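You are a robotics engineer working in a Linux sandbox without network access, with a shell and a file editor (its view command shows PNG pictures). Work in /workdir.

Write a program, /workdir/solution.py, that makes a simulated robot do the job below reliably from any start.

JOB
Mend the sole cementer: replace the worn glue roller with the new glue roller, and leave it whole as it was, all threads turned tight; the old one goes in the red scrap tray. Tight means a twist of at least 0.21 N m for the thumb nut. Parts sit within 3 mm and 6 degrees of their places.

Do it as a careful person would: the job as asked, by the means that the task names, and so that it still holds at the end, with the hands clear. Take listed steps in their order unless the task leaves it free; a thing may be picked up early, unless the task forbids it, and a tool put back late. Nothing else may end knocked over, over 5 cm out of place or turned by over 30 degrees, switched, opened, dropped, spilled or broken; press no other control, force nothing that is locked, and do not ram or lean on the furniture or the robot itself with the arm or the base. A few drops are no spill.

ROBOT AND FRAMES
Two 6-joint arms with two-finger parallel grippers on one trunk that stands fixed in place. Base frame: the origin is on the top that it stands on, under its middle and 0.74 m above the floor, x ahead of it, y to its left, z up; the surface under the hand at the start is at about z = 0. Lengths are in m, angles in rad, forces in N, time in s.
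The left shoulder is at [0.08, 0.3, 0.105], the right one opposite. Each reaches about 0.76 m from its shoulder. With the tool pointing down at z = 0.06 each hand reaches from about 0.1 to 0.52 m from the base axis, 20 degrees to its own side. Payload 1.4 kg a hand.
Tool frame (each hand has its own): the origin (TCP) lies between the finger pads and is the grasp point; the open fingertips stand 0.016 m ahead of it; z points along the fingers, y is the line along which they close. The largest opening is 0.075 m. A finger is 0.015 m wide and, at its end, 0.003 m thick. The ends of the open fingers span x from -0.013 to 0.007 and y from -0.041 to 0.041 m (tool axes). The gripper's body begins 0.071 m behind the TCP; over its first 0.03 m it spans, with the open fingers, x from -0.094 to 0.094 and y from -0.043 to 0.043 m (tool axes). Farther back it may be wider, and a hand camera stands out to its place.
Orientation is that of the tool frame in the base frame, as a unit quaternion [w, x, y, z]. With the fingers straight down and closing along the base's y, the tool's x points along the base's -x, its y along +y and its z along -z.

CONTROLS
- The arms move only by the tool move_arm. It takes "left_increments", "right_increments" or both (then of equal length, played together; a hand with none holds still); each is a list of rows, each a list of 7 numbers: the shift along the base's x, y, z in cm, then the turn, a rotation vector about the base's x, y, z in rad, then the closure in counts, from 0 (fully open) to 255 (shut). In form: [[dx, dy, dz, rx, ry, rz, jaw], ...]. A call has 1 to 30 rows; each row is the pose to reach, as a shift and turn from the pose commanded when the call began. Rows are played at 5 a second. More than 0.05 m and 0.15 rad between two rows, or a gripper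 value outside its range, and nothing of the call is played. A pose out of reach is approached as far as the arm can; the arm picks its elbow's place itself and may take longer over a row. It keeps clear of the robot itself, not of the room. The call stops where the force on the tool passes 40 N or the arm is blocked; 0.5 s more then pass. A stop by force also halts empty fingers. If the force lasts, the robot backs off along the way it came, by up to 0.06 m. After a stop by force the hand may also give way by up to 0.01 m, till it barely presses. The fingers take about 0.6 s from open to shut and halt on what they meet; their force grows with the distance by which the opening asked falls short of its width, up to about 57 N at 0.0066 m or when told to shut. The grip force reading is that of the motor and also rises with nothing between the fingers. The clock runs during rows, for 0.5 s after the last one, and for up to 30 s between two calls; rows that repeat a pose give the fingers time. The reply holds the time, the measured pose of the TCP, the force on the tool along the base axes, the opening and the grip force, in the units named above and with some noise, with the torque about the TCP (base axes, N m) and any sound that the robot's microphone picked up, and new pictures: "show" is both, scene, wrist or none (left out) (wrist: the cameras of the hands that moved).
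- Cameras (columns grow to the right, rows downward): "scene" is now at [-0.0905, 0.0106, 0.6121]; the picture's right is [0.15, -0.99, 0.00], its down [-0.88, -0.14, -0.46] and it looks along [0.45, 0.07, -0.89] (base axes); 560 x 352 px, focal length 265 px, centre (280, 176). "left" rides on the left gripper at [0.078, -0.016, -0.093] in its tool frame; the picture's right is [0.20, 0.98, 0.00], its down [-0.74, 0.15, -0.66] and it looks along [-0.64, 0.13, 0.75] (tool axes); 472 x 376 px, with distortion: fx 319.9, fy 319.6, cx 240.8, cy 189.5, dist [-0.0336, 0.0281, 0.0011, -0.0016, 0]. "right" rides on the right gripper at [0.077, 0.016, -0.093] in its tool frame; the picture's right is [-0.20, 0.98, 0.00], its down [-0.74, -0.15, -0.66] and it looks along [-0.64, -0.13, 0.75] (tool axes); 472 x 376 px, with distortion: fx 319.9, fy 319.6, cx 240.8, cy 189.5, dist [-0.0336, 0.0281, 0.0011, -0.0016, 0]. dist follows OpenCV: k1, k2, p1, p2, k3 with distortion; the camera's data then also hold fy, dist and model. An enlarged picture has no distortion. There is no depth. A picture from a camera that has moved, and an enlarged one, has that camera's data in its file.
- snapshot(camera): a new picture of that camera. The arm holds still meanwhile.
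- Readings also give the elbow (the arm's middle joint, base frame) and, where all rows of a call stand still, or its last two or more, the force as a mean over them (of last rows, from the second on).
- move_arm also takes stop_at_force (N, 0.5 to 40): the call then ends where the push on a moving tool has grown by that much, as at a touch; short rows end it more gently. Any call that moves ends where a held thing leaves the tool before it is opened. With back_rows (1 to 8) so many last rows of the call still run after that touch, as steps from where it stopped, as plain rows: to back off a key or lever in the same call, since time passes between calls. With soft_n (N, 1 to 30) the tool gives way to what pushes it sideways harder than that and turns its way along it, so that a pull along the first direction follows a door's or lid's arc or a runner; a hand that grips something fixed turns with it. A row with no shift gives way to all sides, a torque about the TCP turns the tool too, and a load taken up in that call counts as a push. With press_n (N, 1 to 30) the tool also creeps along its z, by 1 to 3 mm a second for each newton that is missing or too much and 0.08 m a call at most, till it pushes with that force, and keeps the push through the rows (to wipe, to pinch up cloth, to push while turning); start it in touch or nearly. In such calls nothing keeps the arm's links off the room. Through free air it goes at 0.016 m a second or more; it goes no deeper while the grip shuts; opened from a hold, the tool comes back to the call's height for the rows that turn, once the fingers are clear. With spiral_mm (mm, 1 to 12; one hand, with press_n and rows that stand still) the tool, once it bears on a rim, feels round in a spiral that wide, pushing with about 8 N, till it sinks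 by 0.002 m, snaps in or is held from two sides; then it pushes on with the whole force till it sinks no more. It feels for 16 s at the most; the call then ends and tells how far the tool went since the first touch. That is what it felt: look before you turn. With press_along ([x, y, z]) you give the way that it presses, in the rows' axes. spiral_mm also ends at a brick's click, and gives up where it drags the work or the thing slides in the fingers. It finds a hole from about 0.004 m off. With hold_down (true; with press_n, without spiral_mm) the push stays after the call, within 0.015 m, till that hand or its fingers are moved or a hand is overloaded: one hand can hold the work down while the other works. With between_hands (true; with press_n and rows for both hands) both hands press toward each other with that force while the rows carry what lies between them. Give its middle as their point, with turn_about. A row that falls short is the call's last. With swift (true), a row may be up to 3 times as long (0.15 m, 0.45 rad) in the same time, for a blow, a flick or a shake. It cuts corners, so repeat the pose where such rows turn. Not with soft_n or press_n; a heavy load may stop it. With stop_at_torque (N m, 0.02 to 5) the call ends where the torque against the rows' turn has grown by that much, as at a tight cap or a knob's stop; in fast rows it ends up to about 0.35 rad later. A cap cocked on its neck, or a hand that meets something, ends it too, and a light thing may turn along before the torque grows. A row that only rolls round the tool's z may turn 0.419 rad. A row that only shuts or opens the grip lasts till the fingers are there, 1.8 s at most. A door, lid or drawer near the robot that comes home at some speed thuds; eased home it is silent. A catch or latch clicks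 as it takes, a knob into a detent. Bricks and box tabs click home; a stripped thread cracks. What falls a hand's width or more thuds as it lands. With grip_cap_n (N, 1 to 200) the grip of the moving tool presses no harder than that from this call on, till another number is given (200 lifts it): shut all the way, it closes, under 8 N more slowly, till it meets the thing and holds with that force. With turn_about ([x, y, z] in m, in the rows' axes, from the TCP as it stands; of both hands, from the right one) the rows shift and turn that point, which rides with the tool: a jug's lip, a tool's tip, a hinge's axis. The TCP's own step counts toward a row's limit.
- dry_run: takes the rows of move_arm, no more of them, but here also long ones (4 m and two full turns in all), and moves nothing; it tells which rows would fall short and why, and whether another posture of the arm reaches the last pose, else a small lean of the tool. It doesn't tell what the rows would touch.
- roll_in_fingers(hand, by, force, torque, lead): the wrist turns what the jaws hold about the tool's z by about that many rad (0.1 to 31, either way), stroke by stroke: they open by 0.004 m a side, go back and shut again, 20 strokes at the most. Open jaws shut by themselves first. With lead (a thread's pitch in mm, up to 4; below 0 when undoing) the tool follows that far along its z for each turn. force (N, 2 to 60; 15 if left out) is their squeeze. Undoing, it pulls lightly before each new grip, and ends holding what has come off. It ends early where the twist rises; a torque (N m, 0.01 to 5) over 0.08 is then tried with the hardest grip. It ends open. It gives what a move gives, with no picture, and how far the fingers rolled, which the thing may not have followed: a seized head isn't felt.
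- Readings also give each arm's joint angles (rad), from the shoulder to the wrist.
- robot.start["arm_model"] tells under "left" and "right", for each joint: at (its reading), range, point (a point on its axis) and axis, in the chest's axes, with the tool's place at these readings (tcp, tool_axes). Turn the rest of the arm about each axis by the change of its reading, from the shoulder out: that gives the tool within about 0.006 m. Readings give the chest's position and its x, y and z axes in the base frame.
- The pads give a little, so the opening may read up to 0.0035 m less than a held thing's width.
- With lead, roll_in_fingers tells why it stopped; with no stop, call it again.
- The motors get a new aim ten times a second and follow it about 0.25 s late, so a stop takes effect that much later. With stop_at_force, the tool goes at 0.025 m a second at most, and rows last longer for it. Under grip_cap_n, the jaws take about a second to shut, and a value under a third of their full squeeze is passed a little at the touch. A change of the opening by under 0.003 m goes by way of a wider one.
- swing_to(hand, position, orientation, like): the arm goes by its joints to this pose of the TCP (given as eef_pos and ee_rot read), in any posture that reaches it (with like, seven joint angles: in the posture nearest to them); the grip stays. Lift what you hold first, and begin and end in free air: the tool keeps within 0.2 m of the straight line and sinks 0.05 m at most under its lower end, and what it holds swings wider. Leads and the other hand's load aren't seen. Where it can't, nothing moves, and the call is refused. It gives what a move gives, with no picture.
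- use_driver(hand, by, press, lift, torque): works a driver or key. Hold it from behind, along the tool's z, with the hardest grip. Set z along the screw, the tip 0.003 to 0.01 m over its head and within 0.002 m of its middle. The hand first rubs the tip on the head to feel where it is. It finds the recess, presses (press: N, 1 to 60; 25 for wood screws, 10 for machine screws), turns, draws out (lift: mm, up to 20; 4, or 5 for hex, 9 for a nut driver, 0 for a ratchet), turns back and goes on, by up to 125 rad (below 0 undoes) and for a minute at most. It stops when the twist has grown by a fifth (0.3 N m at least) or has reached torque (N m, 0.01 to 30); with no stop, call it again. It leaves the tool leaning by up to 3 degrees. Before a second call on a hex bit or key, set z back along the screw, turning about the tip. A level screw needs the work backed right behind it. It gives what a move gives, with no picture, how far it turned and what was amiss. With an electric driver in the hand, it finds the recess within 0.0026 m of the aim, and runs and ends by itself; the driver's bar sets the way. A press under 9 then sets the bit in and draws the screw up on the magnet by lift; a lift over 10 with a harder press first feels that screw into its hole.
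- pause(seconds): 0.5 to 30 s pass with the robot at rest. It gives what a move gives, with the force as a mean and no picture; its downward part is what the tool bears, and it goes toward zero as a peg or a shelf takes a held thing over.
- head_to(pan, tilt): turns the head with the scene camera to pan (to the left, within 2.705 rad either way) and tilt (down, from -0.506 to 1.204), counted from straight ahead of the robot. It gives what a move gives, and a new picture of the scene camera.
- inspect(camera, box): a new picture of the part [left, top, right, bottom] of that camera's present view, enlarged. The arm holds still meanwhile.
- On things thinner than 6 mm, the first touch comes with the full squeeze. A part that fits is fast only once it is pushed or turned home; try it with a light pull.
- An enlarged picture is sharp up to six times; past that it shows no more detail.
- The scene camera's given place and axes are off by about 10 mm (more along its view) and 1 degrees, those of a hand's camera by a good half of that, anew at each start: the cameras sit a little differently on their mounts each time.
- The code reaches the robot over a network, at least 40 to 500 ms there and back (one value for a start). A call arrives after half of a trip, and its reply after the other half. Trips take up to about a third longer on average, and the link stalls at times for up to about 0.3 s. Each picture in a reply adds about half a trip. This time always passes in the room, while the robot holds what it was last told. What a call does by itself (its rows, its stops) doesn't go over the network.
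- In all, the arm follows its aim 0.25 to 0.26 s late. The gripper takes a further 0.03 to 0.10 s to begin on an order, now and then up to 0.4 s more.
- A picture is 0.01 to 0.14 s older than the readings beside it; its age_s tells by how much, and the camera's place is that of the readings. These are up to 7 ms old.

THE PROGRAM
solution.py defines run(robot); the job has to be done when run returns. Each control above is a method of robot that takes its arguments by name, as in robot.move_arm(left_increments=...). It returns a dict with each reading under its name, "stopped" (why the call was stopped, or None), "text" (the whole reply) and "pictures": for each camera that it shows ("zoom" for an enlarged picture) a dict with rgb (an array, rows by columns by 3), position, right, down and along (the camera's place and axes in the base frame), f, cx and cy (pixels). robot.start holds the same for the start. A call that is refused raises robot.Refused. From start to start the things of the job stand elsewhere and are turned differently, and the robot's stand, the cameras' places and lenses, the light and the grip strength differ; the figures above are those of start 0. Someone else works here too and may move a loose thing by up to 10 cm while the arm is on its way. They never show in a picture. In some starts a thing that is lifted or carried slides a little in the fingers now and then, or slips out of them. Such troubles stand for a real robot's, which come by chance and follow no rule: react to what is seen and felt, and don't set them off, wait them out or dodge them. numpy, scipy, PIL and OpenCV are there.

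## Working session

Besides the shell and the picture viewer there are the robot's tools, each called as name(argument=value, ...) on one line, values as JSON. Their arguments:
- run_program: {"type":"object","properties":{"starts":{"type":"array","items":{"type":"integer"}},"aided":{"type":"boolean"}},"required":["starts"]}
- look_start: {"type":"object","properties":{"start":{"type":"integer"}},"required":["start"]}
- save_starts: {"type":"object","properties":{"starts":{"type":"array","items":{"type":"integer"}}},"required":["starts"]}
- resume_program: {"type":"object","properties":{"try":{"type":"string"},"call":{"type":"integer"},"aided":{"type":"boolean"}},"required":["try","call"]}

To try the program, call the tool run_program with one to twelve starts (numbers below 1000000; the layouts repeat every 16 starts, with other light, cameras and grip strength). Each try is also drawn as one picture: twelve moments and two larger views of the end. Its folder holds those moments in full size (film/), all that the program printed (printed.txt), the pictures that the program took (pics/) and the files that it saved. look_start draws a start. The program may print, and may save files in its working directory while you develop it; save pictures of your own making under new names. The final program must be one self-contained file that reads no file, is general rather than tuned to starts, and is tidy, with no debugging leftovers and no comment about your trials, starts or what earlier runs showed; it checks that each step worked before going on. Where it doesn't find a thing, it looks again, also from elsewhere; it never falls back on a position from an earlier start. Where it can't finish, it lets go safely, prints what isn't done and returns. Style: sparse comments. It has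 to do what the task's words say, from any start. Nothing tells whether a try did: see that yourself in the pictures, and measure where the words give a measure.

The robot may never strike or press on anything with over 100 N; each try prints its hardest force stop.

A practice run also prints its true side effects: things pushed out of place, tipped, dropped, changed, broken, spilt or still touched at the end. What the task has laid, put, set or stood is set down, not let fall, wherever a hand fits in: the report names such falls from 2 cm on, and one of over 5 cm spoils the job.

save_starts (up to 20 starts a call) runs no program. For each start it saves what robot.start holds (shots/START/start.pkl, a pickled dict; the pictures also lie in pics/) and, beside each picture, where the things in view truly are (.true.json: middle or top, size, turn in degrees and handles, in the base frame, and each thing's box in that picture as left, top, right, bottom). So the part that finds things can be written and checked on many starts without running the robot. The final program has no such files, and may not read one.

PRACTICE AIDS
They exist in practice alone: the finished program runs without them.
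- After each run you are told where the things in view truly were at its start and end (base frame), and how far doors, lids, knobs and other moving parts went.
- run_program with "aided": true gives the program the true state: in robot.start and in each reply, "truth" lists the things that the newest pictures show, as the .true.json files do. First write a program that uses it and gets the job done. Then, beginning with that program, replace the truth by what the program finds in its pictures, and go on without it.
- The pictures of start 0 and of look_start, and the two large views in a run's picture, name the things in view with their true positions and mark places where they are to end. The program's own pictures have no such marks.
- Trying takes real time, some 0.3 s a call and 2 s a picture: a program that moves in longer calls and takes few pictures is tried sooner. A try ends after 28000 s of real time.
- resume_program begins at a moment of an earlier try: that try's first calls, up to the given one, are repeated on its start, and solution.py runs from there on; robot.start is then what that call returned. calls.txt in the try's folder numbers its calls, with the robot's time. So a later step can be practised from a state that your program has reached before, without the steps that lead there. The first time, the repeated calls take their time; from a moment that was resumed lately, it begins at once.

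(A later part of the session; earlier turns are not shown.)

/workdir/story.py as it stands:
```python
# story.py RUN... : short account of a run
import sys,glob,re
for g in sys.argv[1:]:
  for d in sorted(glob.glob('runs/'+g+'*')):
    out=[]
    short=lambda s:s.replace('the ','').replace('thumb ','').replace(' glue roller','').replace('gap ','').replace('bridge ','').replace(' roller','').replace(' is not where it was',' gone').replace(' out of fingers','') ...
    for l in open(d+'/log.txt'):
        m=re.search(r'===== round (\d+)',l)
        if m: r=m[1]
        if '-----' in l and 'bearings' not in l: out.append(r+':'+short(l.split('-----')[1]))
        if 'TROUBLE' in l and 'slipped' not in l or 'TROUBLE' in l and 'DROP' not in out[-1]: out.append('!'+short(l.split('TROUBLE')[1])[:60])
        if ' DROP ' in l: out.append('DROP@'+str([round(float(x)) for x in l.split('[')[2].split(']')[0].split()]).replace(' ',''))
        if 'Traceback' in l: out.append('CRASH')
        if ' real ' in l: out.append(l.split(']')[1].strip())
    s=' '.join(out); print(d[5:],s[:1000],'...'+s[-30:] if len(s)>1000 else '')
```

run_program(starts=[244,245,246,247,248,249,250,251,252,253,254,255], aided=true)

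```text
start 244: the program ran to its end; ended at 1572 s after 962 calls; force stops 0; side effects: none; picture: runs/029_start244/film.png
truly, at the start (base frame, m): new glue roller middle [0.269, -0.206, 0.03], turned -90.0 degrees; bridge plate middle [0.175, 0.07, 0.132], turned -90.0 degrees; gap block middle [0.175, -0.014, 0.094], turned -90.0 degrees; gap block middle [0.175, 0.154, 0.094], turned 90.0 degrees; thumb nut middle [0.151, 0.004, 0.134], turned -90.0 degrees; thumb nut middle [0.199, 0.136, 0.134], turned -90.0 degrees; worn glue roller middle [0.175, 0.074, 0.052], turned -90.0 degrees; red scrap tray top [0.379, 0.39, 0.004], turned -106.0 degrees; scrap tray middle [0.379, 0.39, 0.018], turned -106.0 degrees; leaflet middle [0.511, -0.029, 0.133], turned -81.0 degrees
truly, at the end (base frame, m): new glue roller middle [0.175, 0.074, 0.052], turned -90.0 degrees; pressure roller middle [0.175, 0.071, 0.098], turned -90.0 degrees; bridge plate middle [0.175, 0.07, 0.132], turned -90.0 degrees; gap block middle [0.175, -0.014, 0.094], turned -90.0 degrees; gap block middle [0.176, 0.155, 0.094], turned 90.0 degrees; thumb nut middle [0.151, 0.004, 0.133], turned -126.0 degrees; thumb nut middle [0.199, 0.136, 0.133], turned -85.0 degrees; worn glue roller middle [0.374, 0.388, 0.026], turned 74.0 degrees; red scrap tray top [0.379, 0.391, 0.004], turned -106.0 degrees; scrap tray middle [0.379, 0.391, 0.018], turned -106.0 degrees; heel block middle [-0.05, 0.29, 0.032], turned 179.0 degrees; leaflet middle [0.511, -0.029, 0.133], turned -81.0 degrees
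The glue roller is replaced, both thumb nuts are tight and the worn roller lies in the scrap tray.

start 245: the program ran to its end; ended at 960 s after 690 calls; force stops 0; side effects: none; picture: runs/029_start245/film.png
truly, at the start (base frame, m): new glue roller middle [0.269, -0.206, 0.03], turned -90.0 degrees; bridge plate middle [0.175, 0.07, 0.132], turned -90.0 degrees; gap block middle [0.175, -0.014, 0.094], turned -90.0 degrees; gap block middle [0.175, 0.154, 0.094], turned 90.0 degrees; thumb nut middle [0.151, 0.004, 0.134], turned -90.0 degrees; thumb nut middle [0.199, 0.136, 0.134], turned -90.0 degrees; worn glue roller middle [0.175, 0.074, 0.052], turned -90.0 degrees; red scrap tray top [0.245, 0.396, 0.004], turned -96.0 degrees; leaflet middle [0.504, 0.167, 0.133], turned -86.0 degrees; scrap tray middle [0.245, 0.396, 0.018], turned -96.0 degrees
truly, at the end (base frame, m): new glue roller middle [0.175, 0.074, 0.052], turned -90.0 degrees; pressure roller middle [0.116, -0.166, 0.017], turned -89.0 degrees; bridge plate middle [0.278, 0.066, 0.026], turned -90.0 degrees; gap block middle [0.208, -0.145, 0.012], turned 123.0 degrees; gap block middle [0.357, 0.111, 0.03], turned 90.0 degrees; thumb nut middle [0.346, -0.076, 0.008], turned -38.0 degrees; thumb nut middle [0.356, 0.023, 0.008], turned -83.0 degrees; worn glue roller middle [0.239, 0.39, 0.026], turned 85.0 degrees; red scrap tray top [0.245, 0.397, 0.004], turned -96.0 degrees; scrap tray middle [0.245, 0.397, 0.018], turned -96.0 degrees; leaflet middle [0.504, 0.167, 0.133], turned -86.0 degrees; heel block middle [-0.05, 0.29, 0.032], turned 179.0 degrees
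Not finished: a place is out of the right arm's reach. Not in place or not tight: gap block, gap block, pressure roller, bridge plate, thumb nut, thumb nut.

start 246: the program ran to its end; ended at 1618 s after 930 calls; force stops 0; side effects: none; picture: runs/029_start246/film.png
truly, at the start (base frame, m): new glue roller middle [0.269, -0.206, 0.03], turned -90.0 degrees; bridge plate middle [0.175, 0.07, 0.132], turned -90.0 degrees; gap block middle [0.175, -0.014, 0.094], turned -90.0 degrees; gap block middle [0.175, 0.154, 0.094], turned 90.0 degrees; thumb nut middle [0.151, 0.004, 0.134], turned -90.0 degrees; thumb nut middle [0.199, 0.136, 0.134], turned -90.0 degrees; worn glue roller middle [0.175, 0.074, 0.052], turned -90.0 degrees; red scrap tray top [0.281, 0.352, 0.004], turned -88.0 degrees; scrap tray middle [0.281, 0.352, 0.018], turned -88.0 degrees; leaflet middle [0.499, 0.072, 0.133], turned -86.0 degrees; heel block middle [-0.05, 0.29, 0.032], turned 179.0 degrees
truly, at the end (base frame, m): new glue roller middle [0.175, 0.074, 0.052], turned -90.0 degrees; pressure roller middle [0.175, 0.071, 0.098], turned -90.0 degrees; bridge plate middle [0.175, 0.07, 0.132], turned -90.0 degrees; gap block middle [0.175, -0.014, 0.094], turned -90.0 degrees; gap block middle [0.176, 0.155, 0.094], turned 90.0 degrees; thumb nut middle [0.151, 0.004, 0.133], turned -50.0 degrees; thumb nut middle [0.199, 0.136, 0.133], turned -76.0 degrees; worn glue roller middle [0.278, 0.346, 0.026], turned 92.0 degrees; red scrap tray top [0.281, 0.352, 0.004], turned -88.0 degrees; scrap tray middle [0.281, 0.352, 0.018], turned -88.0 degrees; leaflet middle [0.499, 0.072, 0.133], turned -86.0 degrees; heel block middle [-0.05, 0.29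, 0.032], turned 179.0 degrees
The glue roller is replaced, both thumb nuts are tight and the worn roller lies in the scrap tray.

start 247: the program ran to its end; ended at 1423 s after 842 calls; force stops 0; side effects: none; picture: runs/029_start247/film.png
truly, at the start (base frame, m): new glue roller middle [0.269, -0.206, 0.03], turned -90.0 degrees; bridge plate middle [0.175, 0.07, 0.132], turned -90.0 degrees; gap block middle [0.175, -0.014, 0.094], turned -90.0 degrees; gap block middle [0.175, 0.154, 0.094], turned 90.0 degrees; thumb nut middle [0.151, 0.004, 0.134], turned -90.0 degrees; thumb nut middle [0.199, 0.136, 0.134], turned -90.0 degrees; worn glue roller middle [0.175, 0.074, 0.052], turned -90.0 degrees; scrap tray middle [0.262, 0.409, 0.018], turned -92.0 degrees; leaflet middle [0.519, 0.105, 0.133], turned -93.0 degrees
truly, at the end (base frame, m): new glue roller middle [0.176, 0.074, 0.052], turned -90.0 degrees; pressure roller middle [0.175, 0.07, 0.098], turned -90.0 degrees; bridge plate middle [0.175, 0.069, 0.132], turned -90.0 degrees; gap block middle [0.175, -0.014, 0.094], turned -90.0 degrees; gap block middle [0.175, 0.155, 0.094], turned 90.0 degrees; thumb nut middle [0.151, 0.004, 0.133], turned -81.0 degrees; thumb nut middle [0.199, 0.136, 0.133], turned -157.0 degrees; worn glue roller middle [0.258, 0.404, 0.026], turned 88.0 degrees; red scrap tray top [0.263, 0.41, 0.004], turned -92.0 degrees; scrap tray middle [0.263, 0.41, 0.018], turned -92.0 degrees; leaflet middle [0.519, 0.105, 0.133], turned -93.0 degrees; heel block middle [-0.05, 0.29, 0.032], turned 179.0 degrees
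The glue roller is replaced, both thumb nuts are tight and the worn roller lies in the scrap tray.

start 248: the program ran to its end; ended at 2782 s after 2225 calls; force stops 0; side effects: none; picture: runs/029_start248/film.png
truly, at the start (base frame, m): new glue roller middle [0.269, -0.206, 0.03], turned -90.0 degrees; bridge plate middle [0.175, 0.07, 0.132], turned -90.0 degrees; gap block middle [0.175, -0.014, 0.094], turned -90.0 degrees; gap block middle [0.175, 0.154, 0.094], turned 90.0 degrees; thumb nut middle [0.151, 0.004, 0.134], turned -90.0 degrees; thumb nut middle [0.199, 0.136, 0.134], turned -90.0 degrees; worn glue roller middle [0.175, 0.074, 0.052], turned -90.0 degrees; red scrap tray top [0.338, 0.359, 0.004], turned -102.0 degrees; scrap tray middle [0.338, 0.359, 0.018], turned -102.0 degrees; leaflet middle [0.539, 0.144, 0.133], turned -90.0 degrees
truly, at the end (base frame, m): new glue roller middle [0.269, -0.206, 0.03], turned -90.0 degrees; pressure roller middle [0.173, -0.167, 0.017], turned -90.0 degrees; bridge plate middle [0.445, -0.172, 0.014], turned -90.0 degrees; gap block middle [0.347, -0.168, 0.03], turned -90.0 degrees; gap block middle [0.358, 0.131, 0.03], turned 90.0 degrees; thumb nut middle [0.349, -0.079, 0.008], turned -23.0 degrees; thumb nut middle [0.354, 0.02, 0.008], turned -89.0 degrees; worn glue roller middle [0.248, 0.069, 0.042], turned -44.0 degrees; red scrap tray top [0.338, 0.359, 0.004], turned -102.0 degrees; scrap tray middle [0.338, 0.359, 0.018], turned -102.0 degrees; leaflet middle [0.539, 0.144, 0.133], turned -90.0 degrees; heel block middle [-0.05, 0.29, 0.032], turned 179.0 degrees
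Not finished: too much went wrong. Not in place or not tight: worn glue roller, new glue roller, gap block, gap block, pressure roller, bridge plate, thumb nut, thumb nut.

start 249: the program ran to its end; ended at 1704 s after 888 calls; force stops 0; side effects: none; picture: runs/029_start249/film.png
truly, at the start (base frame, m): new glue roller middle [0.269, -0.206, 0.03], turned -90.0 degrees; bridge plate middle [0.175, 0.07, 0.132], turned -90.0 degrees; gap block middle [0.175, -0.014, 0.094], turned -90.0 degrees; gap block middle [0.175, 0.154, 0.094], turned 90.0 degrees; thumb nut middle [0.151, 0.004, 0.134], turned -90.0 degrees; thumb nut middle [0.199, 0.136, 0.134], turned -90.0 degrees; worn glue roller middle [0.175, 0.074, 0.052], turned -90.0 degrees; red scrap tray top [0.232, 0.4, 0.004], turned -68.0 degrees; scrap tray middle [0.232, 0.4, 0.018], turned -68.0 degrees; leaflet middle [0.495, 0.121, 0.133], turned -83.0 degrees; heel block middle [-0.05, 0.29, 0.032], turned 179.0 degrees
truly, at the end (base frame, m): new glue roller middle [0.175, 0.074, 0.052], turned -90.0 degrees; pressure roller middle [0.175, 0.07, 0.098], turned -90.0 degrees; bridge plate middle [0.175, 0.07, 0.132], turned -90.0 degrees; gap block middle [0.175, -0.014, 0.094], turned -90.0 degrees; gap block middle [0.175, 0.155, 0.094], turned 90.0 degrees; thumb nut middle [0.151, 0.004, 0.133], turned -151.0 degrees; thumb nut middle [0.199, 0.136, 0.133], turned -81.0 degrees; worn glue roller middle [0.241, 0.391, 0.026], turned 112.0 degrees; red scrap tray top [0.232, 0.4, 0.004], turned -68.0 degrees; scrap tray middle [0.232, 0.4, 0.018], turned -68.0 degrees; leaflet middle [0.495, 0.121, 0.133], turned -83.0 degrees; heel block middle [-0.05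, 0.29, 0.032], turned 179.0 degrees
The glue roller is replaced, both thumb nuts are tight and the worn roller lies in the scrap tray.

start 250: the program ran to its end; ended at 1616 s after 889 calls; force stops 0; side effects: none; picture: runs/029_start250/film.png
truly, at the start (base frame, m): new glue roller middle [0.269, -0.206, 0.03], turned -90.0 degrees; bridge plate middle [0.175, 0.07, 0.132], turned -90.0 degrees; gap block middle [0.175, -0.014, 0.094], turned -90.0 degrees; gap block middle [0.175, 0.154, 0.094], turned 90.0 degrees; thumb nut middle [0.151, 0.004, 0.134], turned -90.0 degrees; thumb nut middle [0.199, 0.136, 0.134], turned -90.0 degrees; worn glue roller middle [0.175, 0.074, 0.052], turned -90.0 degrees; red scrap tray top [0.309, 0.386, 0.004], turned -113.0 degrees; scrap tray middle [0.309, 0.386, 0.018], turned -113.0 degrees; leaflet middle [0.531, 0.008, 0.133], turned -90.0 degrees
truly, at the end (base frame, m): new glue roller middle [0.175, 0.074, 0.052], turned -90.0 degrees; pressure roller middle [0.175, 0.07, 0.098], turned 90.0 degrees; bridge plate middle [0.175, 0.07, 0.132], turned -90.0 degrees; gap block middle [0.176, -0.014, 0.094], turned -90.0 degrees; gap block middle [0.175, 0.155, 0.094], turned 90.0 degrees; thumb nut middle [0.151, 0.004, 0.133], turned -118.0 degrees; thumb nut middle [0.199, 0.136, 0.133], turned -78.0 degrees; worn glue roller middle [0.311, 0.381, 0.026], turned 68.0 degrees; red scrap tray top [0.309, 0.386, 0.004], turned -113.0 degrees; scrap tray middle [0.309, 0.386, 0.018], turned -113.0 degrees; heel block middle [-0.05, 0.29, 0.032], turned 179.0 degrees; leaflet middle [0.531, 0.008, 0.133], turned -90.0 degrees
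The glue roller is replaced, both thumb nuts are tight and the worn roller lies in the scrap tray.

start 251: the program ran to its end; ended at 2821 s after 1182 calls; force stops 0; side effects: none; picture: runs/029_start251/film.png
truly, at the start (base frame, m): new glue roller middle [0.269, -0.206, 0.03], turned -90.0 degrees; bridge plate middle [0.175, 0.07, 0.132], turned -90.0 degrees; gap block middle [0.175, -0.014, 0.094], turned -90.0 degrees; gap block middle [0.175, 0.154, 0.094], turned 90.0 degrees; thumb nut middle [0.151, 0.004, 0.134], turned -90.0 degrees; thumb nut middle [0.199, 0.136, 0.134], turned -90.0 degrees; worn glue roller middle [0.175, 0.074, 0.052], turned -90.0 degrees; red scrap tray top [0.248, 0.392, 0.004], turned -81.0 degrees; scrap tray middle [0.248, 0.392, 0.018], turned -81.0 degrees; leaflet middle [0.503, 0.14, 0.133], turned -83.0 degrees; heel block middle [-0.05, 0.29, 0.032], turned 179.0 degrees
truly, at the end (base frame, m): new glue roller middle [0.175, 0.075, 0.052], turned -90.0 degrees; pressure roller middle [0.175, 0.071, 0.098], turned -90.0 degrees; bridge plate middle [0.175, 0.07, 0.132], turned -90.0 degrees; gap block middle [0.175, -0.014, 0.094], turned -90.0 degrees; gap block middle [0.175, 0.155, 0.094], turned 90.0 degrees; thumb nut middle [0.151, 0.004, 0.133], turned -82.0 degrees; thumb nut middle [0.199, 0.136, 0.133], turned -86.0 degrees; worn glue roller middle [0.245, 0.383, 0.026], turned 99.0 degrees; red scrap tray top [0.248, 0.392, 0.004], turned -81.0 degrees; scrap tray middle [0.248, 0.392, 0.018], turned -81.0 degrees; leaflet middle [0.517, 0.142, 0.133], turned -82.0 degrees; heel block middle [-0.05, 0.29, 0.032], turned 179.0 degrees
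The glue roller is replaced, both thumb nuts are tight and the worn roller lies in the scrap tray.

start 252: the program ran to its end; ended at 2073 s after 1026 calls; force stops 0; side effects: none; picture: runs/029_start252/film.png
truly, at the start (base frame, m): new glue roller middle [0.269, -0.206, 0.03], turned -90.0 degrees; bridge plate middle [0.175, 0.07, 0.132], turned -90.0 degrees; gap block middle [0.175, -0.014, 0.094], turned -90.0 degrees; gap block middle [0.175, 0.154, 0.094], turned 90.0 degrees; thumb nut middle [0.151, 0.004, 0.134], turned -90.0 degrees; thumb nut middle [0.199, 0.136, 0.134], turned -90.0 degrees; worn glue roller middle [0.175, 0.074, 0.052], turned -90.0 degrees; leaflet middle [0.532, 0.141, 0.133], turned -94.0 degrees; scrap tray middle [0.249, 0.405, 0.018], turned -107.0 degrees
truly, at the end (base frame, m): new glue roller middle [0.175, 0.074, 0.052], turned -90.0 degrees; pressure roller middle [0.175, 0.071, 0.098], turned -90.0 degrees; bridge plate middle [0.175, 0.071, 0.132], turned -90.0 degrees; gap block middle [0.176, -0.014, 0.094], turned -90.0 degrees; gap block middle [0.176, 0.155, 0.094], turned 90.0 degrees; thumb nut middle [0.151, 0.004, 0.133], turned -160.0 degrees; thumb nut middle [0.199, 0.136, 0.133], turned -66.0 degrees; worn glue roller middle [0.243, 0.402, 0.026], turned 73.0 degrees; scrap tray middle [0.249, 0.406, 0.018], turned -107.0 degrees; leaflet middle [0.532, 0.141, 0.133], turned -94.0 degrees; heel block middle [-0.05, 0.29, 0.032], turned 179.0 degrees
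The glue roller is replaced, both thumb nuts are tight and the worn roller lies in the scrap tray.

start 253: the program ran to its end; ended at 1531 s after 1009 calls; force stops 0; side effects: none; picture: runs/029_start253/film.png
truly, at the start (base frame, m): new glue roller middle [0.269, -0.206, 0.03], turned -90.0 degrees; bridge plate middle [0.175, 0.07, 0.132], turned -90.0 degrees; gap block middle [0.175, -0.014, 0.094], turned -90.0 degrees; gap block middle [0.175, 0.154, 0.094], turned 90.0 degrees; thumb nut middle [0.151, 0.004, 0.134], turned -90.0 degrees; thumb nut middle [0.199, 0.136, 0.134], turned -90.0 degrees; worn glue roller middle [0.175, 0.074, 0.052], turned -90.0 degrees; scrap tray middle [0.245, 0.425, 0.018], turned -73.0 degrees; leaflet middle [0.533, 0.007, 0.133], turned -86.0 degrees
truly, at the end (base frame, m): new glue roller middle [0.175, 0.075, 0.052], turned -90.0 degrees; pressure roller middle [0.176, 0.07, 0.098], turned -90.0 degrees; bridge plate middle [0.176, 0.07, 0.132], turned -90.0 degrees; gap block middle [0.175, -0.014, 0.094], turned -90.0 degrees; gap block middle [0.175, 0.154, 0.094], turned 90.0 degrees; thumb nut middle [0.151, 0.004, 0.133], turned -110.0 degrees; thumb nut middle [0.199, 0.136, 0.133], turned -81.0 degrees; worn glue roller middle [0.242, 0.415, 0.026], turned 107.0 degrees; red scrap tray top [0.245, 0.425, 0.004], turned -73.0 degrees; scrap tray middle [0.245, 0.425, 0.018], turned -73.0 degrees; heel block middle [-0.05, 0.29, 0.032], turned 179.0 degrees; leaflet middle [0.533, 0.007, 0.133], turned -86.0 degrees
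The glue roller is replaced, both thumb nuts are tight and the worn roller lies in the scrap tray.

start 254: the program ran to its end; ended at 1602 s after 911 calls; force stops 0; side effects: none; picture: runs/029_start254/film.png
truly, at the start (base frame, m): new glue roller middle [0.269, -0.206, 0.03], turned -90.0 degrees; bridge plate middle [0.175, 0.07, 0.132], turned -90.0 degrees; gap block middle [0.175, -0.014, 0.094], turned -90.0 degrees; gap block middle [0.175, 0.154, 0.094], turned 90.0 degrees; thumb nut middle [0.151, 0.004, 0.134], turned -90.0 degrees; thumb nut middle [0.199, 0.136, 0.134], turned -90.0 degrees; worn glue roller middle [0.175, 0.074, 0.052], turned -90.0 degrees; red scrap tray top [0.312, 0.396, 0.004], turned -75.0 degrees; scrap tray middle [0.312, 0.396, 0.018], turned -75.0 degrees; leaflet middle [0.512, 0.038, 0.133], turned -87.0 degrees
truly, at the end (base frame, m): new glue roller middle [0.175, 0.073, 0.052], turned -90.0 degrees; pressure roller middle [0.175, 0.071, 0.098], turned -90.0 degrees; bridge plate middle [0.175, 0.071, 0.132], turned -90.0 degrees; gap block middle [0.175, -0.015, 0.094], turned -90.0 degrees; gap block middle [0.175, 0.155, 0.094], turned 90.0 degrees; thumb nut middle [0.151, 0.004, 0.133], turned -79.0 degrees; thumb nut middle [0.199, 0.136, 0.133], turned -115.0 degrees; worn glue roller middle [0.306, 0.397, 0.026], turned -75.0 degrees; red scrap tray top [0.312, 0.396, 0.004], turned -75.0 degrees; scrap tray middle [0.312, 0.396, 0.018], turned -75.0 degrees; heel block middle [-0.05, 0.29, 0.032], turned 179.0 degrees; leaflet middle [0.512, 0.038, 0.133], turned -87.0 degrees
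The glue roller is replaced, both thumb nuts are tight and the worn roller lies in the scrap tray.

start 255: the program ran to its end; ended at 2173 s after 1183 calls; force stops 0; side effects: none; picture: runs/029_start255/film.png
truly, at the start (base frame, m): new glue roller middle [0.269, -0.206, 0.03], turned -90.0 degrees; bridge plate middle [0.175, 0.07, 0.132], turned -90.0 degrees; gap block middle [0.175, -0.014, 0.094], turned -90.0 degrees; gap block middle [0.175, 0.154, 0.094], turned 90.0 degrees; thumb nut middle [0.151, 0.004, 0.134], turned -90.0 degrees; thumb nut middle [0.199, 0.136, 0.134], turned -90.0 degrees; worn glue roller middle [0.175, 0.074, 0.052], turned -90.0 degrees; red scrap tray top [0.354, 0.397, 0.004], turned -70.0 degrees; scrap tray middle [0.354, 0.397, 0.018], turned -70.0 degrees; leaflet middle [0.515, -0.031, 0.133], turned -91.0 degrees
truly, at the end (base frame, m): new glue roller middle [0.175, 0.074, 0.052], turned -90.0 degrees; pressure roller middle [0.175, 0.07, 0.098], turned -90.0 degrees; bridge plate middle [0.175, 0.071, 0.132], turned -90.0 degrees; gap block middle [0.175, -0.014, 0.094], turned -90.0 degrees; gap block middle [0.176, 0.155, 0.094], turned 90.0 degrees; thumb nut middle [0.151, 0.004, 0.133], turned -111.0 degrees; thumb nut middle [0.199, 0.136, 0.133], turned -67.0 degrees; worn glue roller middle [0.357, 0.39, 0.026], turned 110.0 degrees; red scrap tray top [0.354, 0.397, 0.004], turned -70.0 degrees; scrap tray middle [0.354, 0.397, 0.018], turned -70.0 degrees; heel block middle [-0.05, 0.29, 0.032], turned 179.0 degrees; leaflet middle [0.515, -0.031, 0.133], turned -91.0 degrees
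The glue roller is replaced, both thumb nuts are tight and the worn roller lies in the scrap tray.
```

```bash
cd /workdir && cp tmp/solution_v10.py solution.py; python3 story.py 029
```

```text
029_start244 0:park nut 1:park nut 2:park plate 3:park pressure 4:park block 5:park block DROP@[175,-14,150] 6:park block 7:scrap worn 8:fit new 9:fit block 10:fit block DROP@[178,154,148] !left arm was stopped: held thing left tool 11:fit block 12:fit pressure 13:fit plate 14:fit nut 15:fit nut real 2106 cpu 139 
029_start245 0:park nut 1:park nut 2:park plate DROP@[195,64,161] 3:park plate 4:park pressure 5:park block 6:park block 7:scrap worn 8:fit new 9:fit block DROP@[212,-27,178] 10:park block !a place is out of right arm's reach !a place is out of right arm's reach !a place is out of right arm's reach !a place is out of right arm's reach !a place is out of right arm's reach real 1509 cpu 160 
029_start246 0:park nut 1:park nut 2:park plate 3:park pressure 4:park block 5:park block 6:scrap worn 7:fit new 8:fit block DROP@[302,-99,60] 9:park block 10:fit block 11:fit block 12:fit pressure 13:fit plate 14:fit nut 15:fit nut DROP@[183,3,153] 16:fit nut real 2085 cpu 155 
029_start247 0:park nut 1:park nut 2:park plate 3:park pressure 4:park block 5:park block 6:scrap worn 7:fit new 8:fit block 9:fit block 10:fit pressure 11:fit plate 12:fit nut 13:fit nut real 1949 cpu 123 
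029_start248 0:park nut 1:park nut 2:park plate !plate slipped 3:park pressure 4:park block !block slipped 5:park block !block lies where no hand can take it 6:park block 7:park block 8:scrap worn DROP@[208,87,169] 9:park plate 10:park plate 11:park plate 12:park plate 13:park plate 14:park plate 15:park plate 16:park plate 17:park plate 18:park plate 19:park plate 20:park plate 21:park plate 22:park plate 23:park plate 24:park plate 25:park plate 26:park plate 27:park plate 28:park plate 29:park plate 30:park plate 31:park plate 32:park plate 33:park plate 34:park plate 35:park plate 36:park plate 37:park plate 38:park plate 39:park plate 40:park plate 41:park plate 42:park plate 43:park plate 44:park plate 45:park plate 46:park plate 47:park plate 48:park plate 49:park plate real 3605 cpu 434 
029_start249 0:park nut 1:park nut 2:park plate 3:park pressure 4:park block 5:park block 6:scrap worn 7:fit new 8:fit block DROP@[253,-55,100] 9:fit block 10:fit block 11:fit pressure 12:fit plate 13:fit nut 14:fit nut real 2138 cpu 134 
029_start250 0:park nut 1:park nut 2:park plate 3:park pressure 4:park block 5:park block 6:scrap worn 7:fit new 8:fit block 9:fit block 10:fit pressure DROP@[197,-25,152] 11:fit pressure 12:fit plate 13:fit nut 14:fit nut real 2062 cpu 132 
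029_start251 0:park nut 1:park nut 2:park plate 3:park pressure 4:park block DROP@[239,125,179] 5:park block 6:park block !block gone 7:park plate 8:park block !block is stuck 9:park block 10:park block 11:scrap worn DROP@[180,58,173] 12:scrap worn 13:fit new 14:fit block 15:fit block 16:fit pressure 17:fit plate 18:fit nut 19:fit nut real 4038 cpu 1242 
029_start252 0:park nut 1:park nut 2:park plate 3:park pressure 4:park block 5:park block 6:scrap worn 7:fit new 8:fit block 9:fit block 10:fit pressure 11:fit plate DROP@[251,58,159] 12:park plate 13:fit plate 14:fit nut DROP@[262,84,111] 15:park nut 16:fit nut 17:fit nut real 2436 cpu 204 
029_start253 0:park nut 1:park nut 2:park plate 3:park pressure 4:park block DROP@[345,107,63] 5:park block !block slipped 6:park block 7:scrap worn 8:fit new 9:fit block !block gone 10:fit block 11:fit block !block sits askew in fingers 12:park plate 13:fit block 14:fit pressure 15:fit plate 16:fit nut 17:fit nut real 2103 cpu 161 
029_start254 0:park nut 1:park nut 2:park plate 3:park pressure 4:park block 5:park block DROP@[175,-13,117] !right arm was stopped: held thing left tool 6:scrap worn 7:fit new 8:fit block 9:fit block 10:fit pressure DROP@[175,70,125] 11:fit pressure 12:fit plate 13:fit nut 14:fit nut real 2164 cpu 132 
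029_start255 0:park nut 1:park nut 2:park plate 3:park pressure 4:park block 5:park block 6:scrap worn 7:fit new 8:fit block 9:fit block DROP@[208,140,179] 10:park block 11:park block 12:park block 13:fit block 14:fit pressure 15:fit plate 16:fit nut DROP@[329,35,40] 17:fit nut !nut sits askew in fingers 18:fit nut 19:fit nut real 2642 cpu 219 
```

```bash
cd /workdir && awk '/===== round 10 /,0' runs/029_start245/log.txt | grep -v "check\|watch" | cut -c1-170 | tail -60; echo; awk '/===== round 9 /,/===== round 11 /' runs/029_start248/log.txt | grep -E "plan|room|check (worn|bridge)|-----|TROUB" | cut -c1-170
```

```text
[637] #179 recall gap block 0.06 [183.3  -4.9  99.1  -1.    2.9 177.6]
[638] #180 find gap block odd=0.7 0.62 [ 217.4 -136.9    9.9   43.9 -159.8  -59.3]
[639] #181 find gap block odd=0.7 0.41 [170.5  50.4  53.7 -51.1  53.9 -76. ]
[641] #182 measure scrap tray n=50 0.68 [-3.4  1.5 -0.   0.  -0.4  0.9]
[642] #183 measure worn glue roller n=78 0.84 [ 0.2  0.1  0.   0.1 -0.  -0.2]
[644] #184 measure gap block n=74 0.67 [ 1.3  0.1  0.   0.  -0.  -0.4]
[645] #185 measure pressure roller n=98 0.06 [3.5 0.  0.  0.  0.  0.1]
[648] #186 recall pressure roller 0.00 [ 184.1 -158.2   16.8   -0.4    0.2    1.7]
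[649] #187 find pressure roller odd=0.5 0.67 [ 122.9 -158.7   14.9   -1.     0.1    0.2]
[650] #188 measure bridge plate n=159 0.68 [ 1.2 -0.2  0.  -0.   0.  -0. ]
[651] #189 measure thumb nut n=37 0.71 [ 1.1 -0.1  0.  -0.   0.  -0. ]
[652] #190 measure thumb nut n=37 0.67 [ 1.1 -0.1  0.  -0.   0.   0. ]
[656] ----- park gap block
[657] plan right cost 4.62 123 3 21 [ 13.4 -24.6 -96. ]
[657] travel right top 171 end 100
[659] #191 sight right n=0 w=3 sd=8.0 0.12 [-0. -0. -0.  0.  0.  0.]
[659] #192 measure gap block n=52 0.58 [-0.7 -6.  -1.8  0.9 -4.5 -0.3]
[659] travel right top 100 end 81
[661] #193 sight right n=0 w=3 sd=8.4 0.12 [-0. -0. -0.  0.  0.  0.]
[661] #194 measure gap block n=54 0.55 [ 0.4  0.7 -0.2 -0.1 -0.6 -0.3]
[663] #195 sight right n=0 w=3 sd=9.1 0.12 [-0. -0. -0.  0.  0.  0.]
[663] #196 measure gap block n=49 0.53 [ 1.  -0.4  0.3 -1.6 -1.5  0.2]
[665] seized gap block 0.0024 50.6
[666] lift [-1.  -1.6 -1.2 -0.3  0.2  0.1] [ 0.8 -0.6 -4.3] 0.0024
[667] #197 sight right n=0 w=3 sd=8.9 0.12 [-0. -0. -0.  0.  0.  0.]
[667] #198 measure gap block n=35 0.65 [ 0.2 -0.1  0.2 -0.1  0.5  0.4]
[669]    >> dry_run None ['right hand would fall short: row 29, 30 (row 29: joint 6 at its end (1 is at the shoulder); short by 0.003 m and 2.478 rad; another posture of 
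[669] room True 29.999999999999996 0.0 -20.133600254109393 0
[669] TROUBLE a place is out of the right arm's reach
[669] ===== round 11 t=934.8
[670] #199 sight right n=0 w=3 sd=8.9 0.12 [-0. -0. -0.  0.  0.  0.]
[670] #200 measure gap block n=35 0.66 [-0.3  0.4  0.5 -0.1  0.6 -0.1]
[671] lift [-0.4 -0.4  0.1  0.1 -0.1  0. ] [ 0.9  0.5 -2.2] 0.0024
[673]    >> dry_run None ['right hand would fall short: row 29, 30 (row 29: joint 6 at its end (1 is at the shoulder); short by 0.003 m and 2.478 rad; another posture of 
[673] room True 29.999999999999996 0.0 -20.133600254109393 0
[673] TROUBLE a place is out of the right arm's reach
[673] ===== round 12 t=939.5
[674] #201 sight right n=0 w=3 sd=8.9 0.12 [-0. -0. -0.  0.  0.  0.]
[674] #202 measure gap block n=34 0.65 [ 0.   0.1 -0.   0.   0.1  0. ]
[675] lift [ 0.2  0.7  0.7  0.2 -0.1 -0.1] [ 0.2  1.  -1.8] 0.0024
[677]    >> dry_run None ['right hand would fall short: row 29, 30 (row 29: joint 6 at its end (1 is at the shoulder); short by 0.003 m and 2.478 rad; another posture of 
[677] room True 29.999999999999996 0.0 -20.133600254109393 0
[677] TROUBLE a place is out of the right arm's reach
[677] ===== round 13 t=943.6
[678] #203 sight right n=0 w=3 sd=8.9 0.12 [-0. -0. -0.  0.  0.  0.]
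[678] #204 measure gap block n=34 0.66 [-0.  -0.   0.1 -0.1 -0.  -0.1]
[680]    >> dry_run None ['right hand would fall short: row 29, 30 (row 29: joint 6 at its end (1 is at the shoulder); short by 0.003 m and 2.478 rad; another posture of 
[680] room True 29.999999999999996 0.0 -20.133600254109393 0
[680] TROUBLE a place is out of the right arm's reach
[680] ===== round 14 t=943.6
[681] #205 sight right n=0 w=3 sd=8.9 0.12 [-0. -0. -0.  0.  0.  0.]
[681] #206 measure gap block n=34 0.68 [-0.   0.1 -0.   0.1  0.1  0. ]
[683]    >> dry_run None ['right hand would fall short: row 29, 30 (row 29: joint 6 at its end (1 is at the shoulder); short by 0.003 m and 2.478 rad; another posture of 
[683] room True 29.999999999999996 0.0 -20.133600254109393 0
[683] TROUBLE a place is out of the right arm's reach
[685] down 0.003 [-0.6 -0.9 -3.9  0.1 -0.   0. ] [ 0.4 -0.9  1.7]
[686] down 0.006 [-0.6 -0.4 -6.  -0.   0.  -0. ] [-0.3 -1.8  3.8]
[687] down 0.009000000000000001 [-0.3 -0.4 -6.1  0.1 -0.1 -0.1] [-0.6  1.   7.1]
[688] down 0.012 [-0.3 -0.3 -6.3  0.1 -0.1 -0.1] [-0.5  0.7 10.8]
[690] real 1509 cpu 160

[478]    check worn glue roller at [216.6  69.5  57.1] rot [ 5.7  2.2 40.2] err [-4.4 -0.5  9.1] true yaw/tilt -50.0 44
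[489]    check bridge plate at [279.8  63.5  26. ] rot [ 0.  -0.   1.1] err [-0.2  0.5  0. ] true yaw/tilt -89.0 0
[498] ----- park bridge plate
[499] plan right cost 0.66 10 14 24 [   0.    0. -100.]
[501]    check bridge plate at [279.9  63.9  26.2] rot [-0.  -0.1  1.1] err [-0.1  0.9  0.2] true yaw/tilt -89.0 0
[503]    check bridge plate at [279.2  63.9  26.5] rot [ 0.1 -0.1  1.1] err [-0.8  0.9  0.5] true yaw/tilt -89.0 0
[505]    check bridge plate at [278.7  64.3  26.2] rot [-0.3 -0.3  0.4] err [-1.3  1.3  0.2] true yaw/tilt -89.0 0
[513]    check bridge plate at [278.1  62.2  36.5] rot [-0.3 -0.   0.5] err [-0.9 -0.8  1.5] true yaw/tilt -89.0 0
[514] room False 0.0 169.83824372926165 -237.556795320023 0
[516]    check bridge plate at [ 438.6 -176.2   45.2] rot [ 2.  -3.4 -1.5] err [-1.4  1.8 -1.8] true yaw/tilt -92.0 4
[525]    check bridge plate at [ 443.6 -171.3   12.7] rot [-0.5  0.4  0.1] err [-1.4  0.7 -1.3] true yaw/tilt -90.0 0
[528]    check worn glue roller at [227.9  80.1  57.2] rot [-0.1 16.2 45.4] err [-20.1  11.1  15.2] true yaw/tilt -44.0 23
[536]    check bridge plate at [ 445.6 -173.3   14. ] rot [-0.1  0.2  0. ] err [ 0.6 -1.3  0. ] true yaw/tilt -90.0 0
[546] ----- park bridge plate
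[547] plan right cost -0.92 201 14 32 [  -0.4   -0.1 -100. ]
[549]    check bridge plate at [ 442.2 -173.1   11.4] rot [-0.4  0.6  0.2] err [-2.8 -1.1 -2.6] true yaw/tilt -90.0 0
[551]    check bridge plate at [ 442.2 -173.2   10.9] rot [-0.4  0.8 -0. ] err [-2.8 -1.2 -3.1] true yaw/tilt -90.0 0
[553]    check bridge plate at [ 442.7 -173.3   10.9] rot [-0.5  0.8 -0. ] err [-2.3 -1.3 -3.1] true yaw/tilt -90.0 0
[559]    check bridge plate at [ 439.8 -174.3   20.5] rot [-1.   1.9  0.1] err [-2.2  0.7 -2.5] true yaw/tilt -90.0 1
[560] room False 0.0 169.83824372926165 -237.556795320023 0
[562]    check bridge plate at [ 441.5 -173.4   18.1] rot [-0.9  1.1  0.1] err [-2.5  0.6 -2.9] true yaw/tilt -90.0 1
[571]    check bridge plate at [ 444.9 -169.7   11.3] rot [-0.5  0.6 -0.1] err [-2.1 -0.7 -2.7] true yaw/tilt -90.0 0
```

```bash
cd /workdir && cat show.py | head -20; ls runs/029_start245/film | tail -4; python3 - <<'E'
import cv2,glob,numpy as np
ims=[]
for s in (245,248):
    fs=sorted(glob.glob(f'runs/029_start{s}/film/*'))
    for f in fs[-2:]:
        im=cv2.imread(f); ims.append(cv2.resize(im,(780,int(780*im.shape[0]/im.shape[1]))))
h=min(i.shape[0] for i in ims); ims=[i[:h] for i in ims]
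cv2.imwrite('tmp/a.png',np.vstack([np.hstack(ims[:2]),np.hstack(ims[2:])]))
E
```

```text
# show.py RUNGLOB ncols scale items...   item: N (note overlay), rN (note raw), cN (call picture raw)
from dev import *
R=loadrun(sys.argv[1]); nc=int(sys.argv[2]); sc=float(sys.argv[3]); ims=[]
for a in sys.argv[4:]:
    if '_' in a: R=loadrun(a); continue
    if a[0] in 'rc':
        v=getnote(R,int(a[1:]))[0] if a[0]=='r' else getview(R,int(a[1:])-1)
        p=R['log'][v.call if hasattr(v,'call') else (R['notes'][int(a[1:])]['call'] if a[0]=='r' else int(a[1:])-1)][2]['pictures']; im=cv2.imdecode(list(p.values())[0]['rgb'],1)
        im=cv2.resize((255*(im/255)**.75).astype(np.uint8),None,fx=sc,fy=sc,interpolation=cv2.INTER_CUBIC); cv2.putText(im,a,(3,14),0,.5,(0,255,255),1); ims.append(im)
    else: n=R['notes'][int(a)]; ims.append(draw(*getnote(R,int(a)),sc=sc,label=f"{a} {n['kind']} {n['match']:.2f}"))
mont(ims,nc)
08_767s.png
09_833s.png
10_910s.png
11_960s.png
```

View /workdir/tmp/a.png

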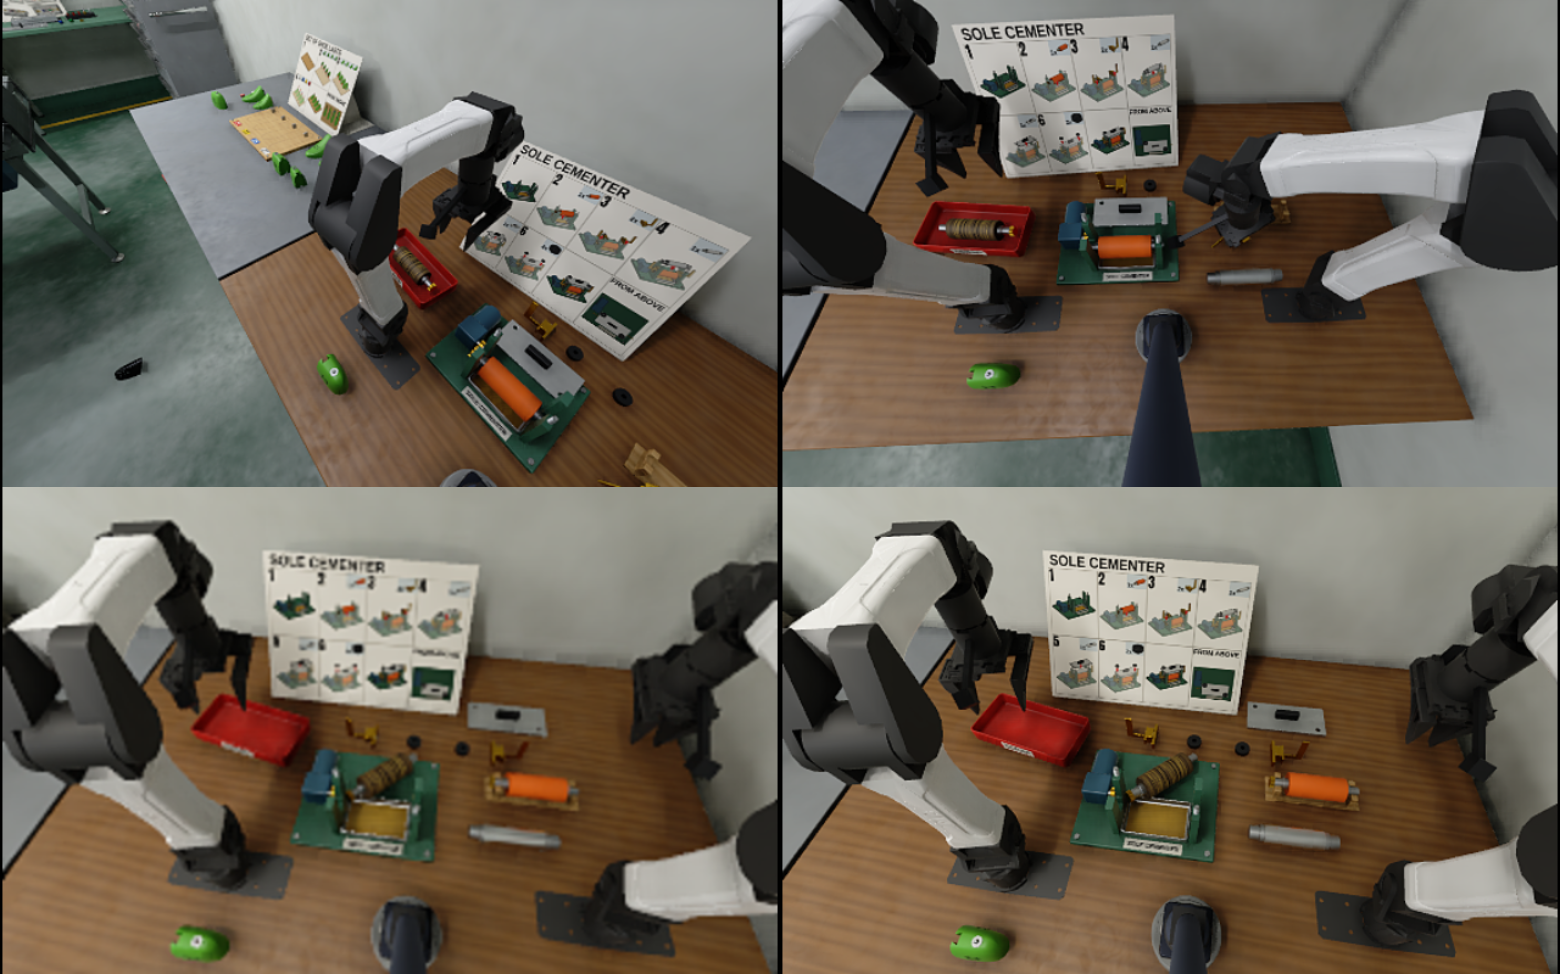

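```bash
cd /workdir && sed -n 1,40p dev.py | cut -c1-200; cat t42.py | head -30 | cut -c1-200
```

```text
import glob,pickle,sys,time
for _f in sorted(glob.glob('/workdir/src/*.py')): exec(compile(open(_f).read(),_f,'exec'))
np.set_printoptions(precision=2,suppress=True,linewidth=200)
M0=pose([.175,.07,0])
def whole(m):
    F,P,N,B=m
    return [(F,M0),(P,shifted(M0,[0,0,.132])),(N,shifted(M0,[.024,.066,.1335])),(N,shifted(M0,[-.024,-.066,.1335])),(B,shifted(M0,[0,.084,.094])),(B,M0@pose([0,-.084,.094],turn(Z*np.pi)))]
def draw(view,bodies,others=(),sc=2,gam=0.75,label=''):
    im=cv2.resize((255*(np.clip(view.rgb,0,255)/255)**gam).astype(np.uint8)[...,::-1],None,fx=sc,fy=sc,interpolation=cv2.INTER_CUBIC)
    cs,_=cv2.findContours(cv2.resize(view.hidden,None,fx=sc,fy=sc),cv2.RETR_LIST,cv2.CHAIN_APPROX_SIMPLE); cv2.drawContours(im,cs,-1,(255,0,255),1)
    t=Trace(view,bodies,others); o,c=t.measure(3)
    for p,oo,cc in zip(t.pixels,o,c):
        cv2.circle(im,tuple(int(round(x*16)) for x in (p+.5)*sc-.5),16,(0,255,0) if abs(oo)<1.5 and cc>.4 else (0,0,255),-1,cv2.LINE_AA,4)
    cv2.putText(im,label,(3,14),0,0.5,(0,255,255),1)
    return im
def mont(ims,nc,out='tmp/a.png'):
    H=max(i.shape[0] for i in ims); W=max(i.shape[1] for i in ims); nr=(len(ims)+nc-1)//nc
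    M=np.zeros((nr*H,nc*W,3),np.uint8)
    for k,im in enumerate(ims): M[k//nc*H:k//nc*H+im.shape[0],k%nc*W:k%nc*W+im.shape[1]]=im
    cv2.imwrite(out,M)
def tcp(r,h):
    q=r[h+'_ee_rot']; return pose(r[h+'_eef_pos'],Rotation.from_quat([*q[1:],q[0]]).as_matrix())
def mmdeg(s): return np.r_[s[:3]/MM,s[3:]/DEG]
def fk2(m,q):
    T=pose([0,0,.105]); ax=[];pt=[]
    for a,p,q0,qq in zip(m['axis'],m['point'],m['at'],q):
        a=np.array(a,float);p=np.array(p)
        if not a.any(): continue
        a=unit(a); ax.append(T[:3,:3]@a); pt.append(apply(T,p)); R=turn(a*(qq-q0)); T=T@pose(p-R@p,R)
    T=T@pose(m['tcp'],turn(rotvec(np.array(m['tool_axes']).T))); ax=np.array(ax);pt=np.array(pt)
    return T,np.c_[np.cross(ax,T[:3,3]-pt),ax].T,ax,pt
def move_pts(P,idx,B0,B1):
    S0=[(s,T) for sh,T in B0 for s in sh]; S1=[(s,T) for sh,T in B1 for s in sh]; Q=P.copy()
    for k in np.unique(idx):
        (a,Ta),(b,Tb)=S0[k],S1[k]; m=idx==k; l=apply(inv(Ta),P[m])-a.centre
        if isinstance(a,Outline):
            l=l+a.centre; d=np.diff(a.points,axis=0); u=np.clip(((l[:,None]-a.points[:-1])*d).sum(-1)/(d*d).sum(-1),0,1)
            j=norm(a.points[:-1]+u[...,None]*d-l[:,None]).argmin(1); u=u[np.arange(len(j)),j][:,None]
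            l=b.points[j]*(1-u)+b.points[j+1]*u-b.centre
        elif isinstance(a,Box): l=l/a.half*b.half
from dev import *
import glob
tiles=[]
for d,picks in (('021_start224',(0,3,9)),('023_start241',(0,5,12)),('023_start236',(1,6,20)),('023_start238',(2,11,25))):
    R=pickle.load(open(f'runs/{d}/log.pkl','rb'))
    class Rb: start=R['start']
    b=Mechanic(Rb); heads=[q for n,k,q in R['log'] if n=='head_to']
    for i in picks:
        q=heads[min(i,len(heads)-1)]; b.link.readings.update(q); p=dict(q['pictures']['scene']); p['rgb']=cv2.imdecode(p['rgb'],1)[...,::-1]; v=View(p); im=np.ascontiguousarray(p['rgb'][...,::-1])
        for a in b.arms: a.q=a.solve(a.read_pose(),a.reading('joint angles')[a.used])
        for r,col in ((.06,(255,0,255)),(.045,(0,255,0))):
            cl=[]
            for a in b.arms:
                j=[a.shoulder,a.reading('elbow'),*apply(a.T,[(-0.045,0,-0.25),(-0.045,0,-0.19)])]; ball=np.r_[unit(CUBE),np.eye(3),-np.eye(3)]*r
                cl+=[np.r_[x+ball,y+ball] for x,y in zip(j,j[1:])]+a.limbs()[3:]
            cv2.drawContours(im,cv2.findContours(v.cover(cl,1),cv2.RETR_LIST,cv2.CHAIN_APPROX_NONE)[0],-1,col,1)
        tiles.append(im)
cv2.imwrite('tmp/a.png',np.vstack([np.hstack(tiles[i:i+3]) for i in range(0,12,3)]))
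```

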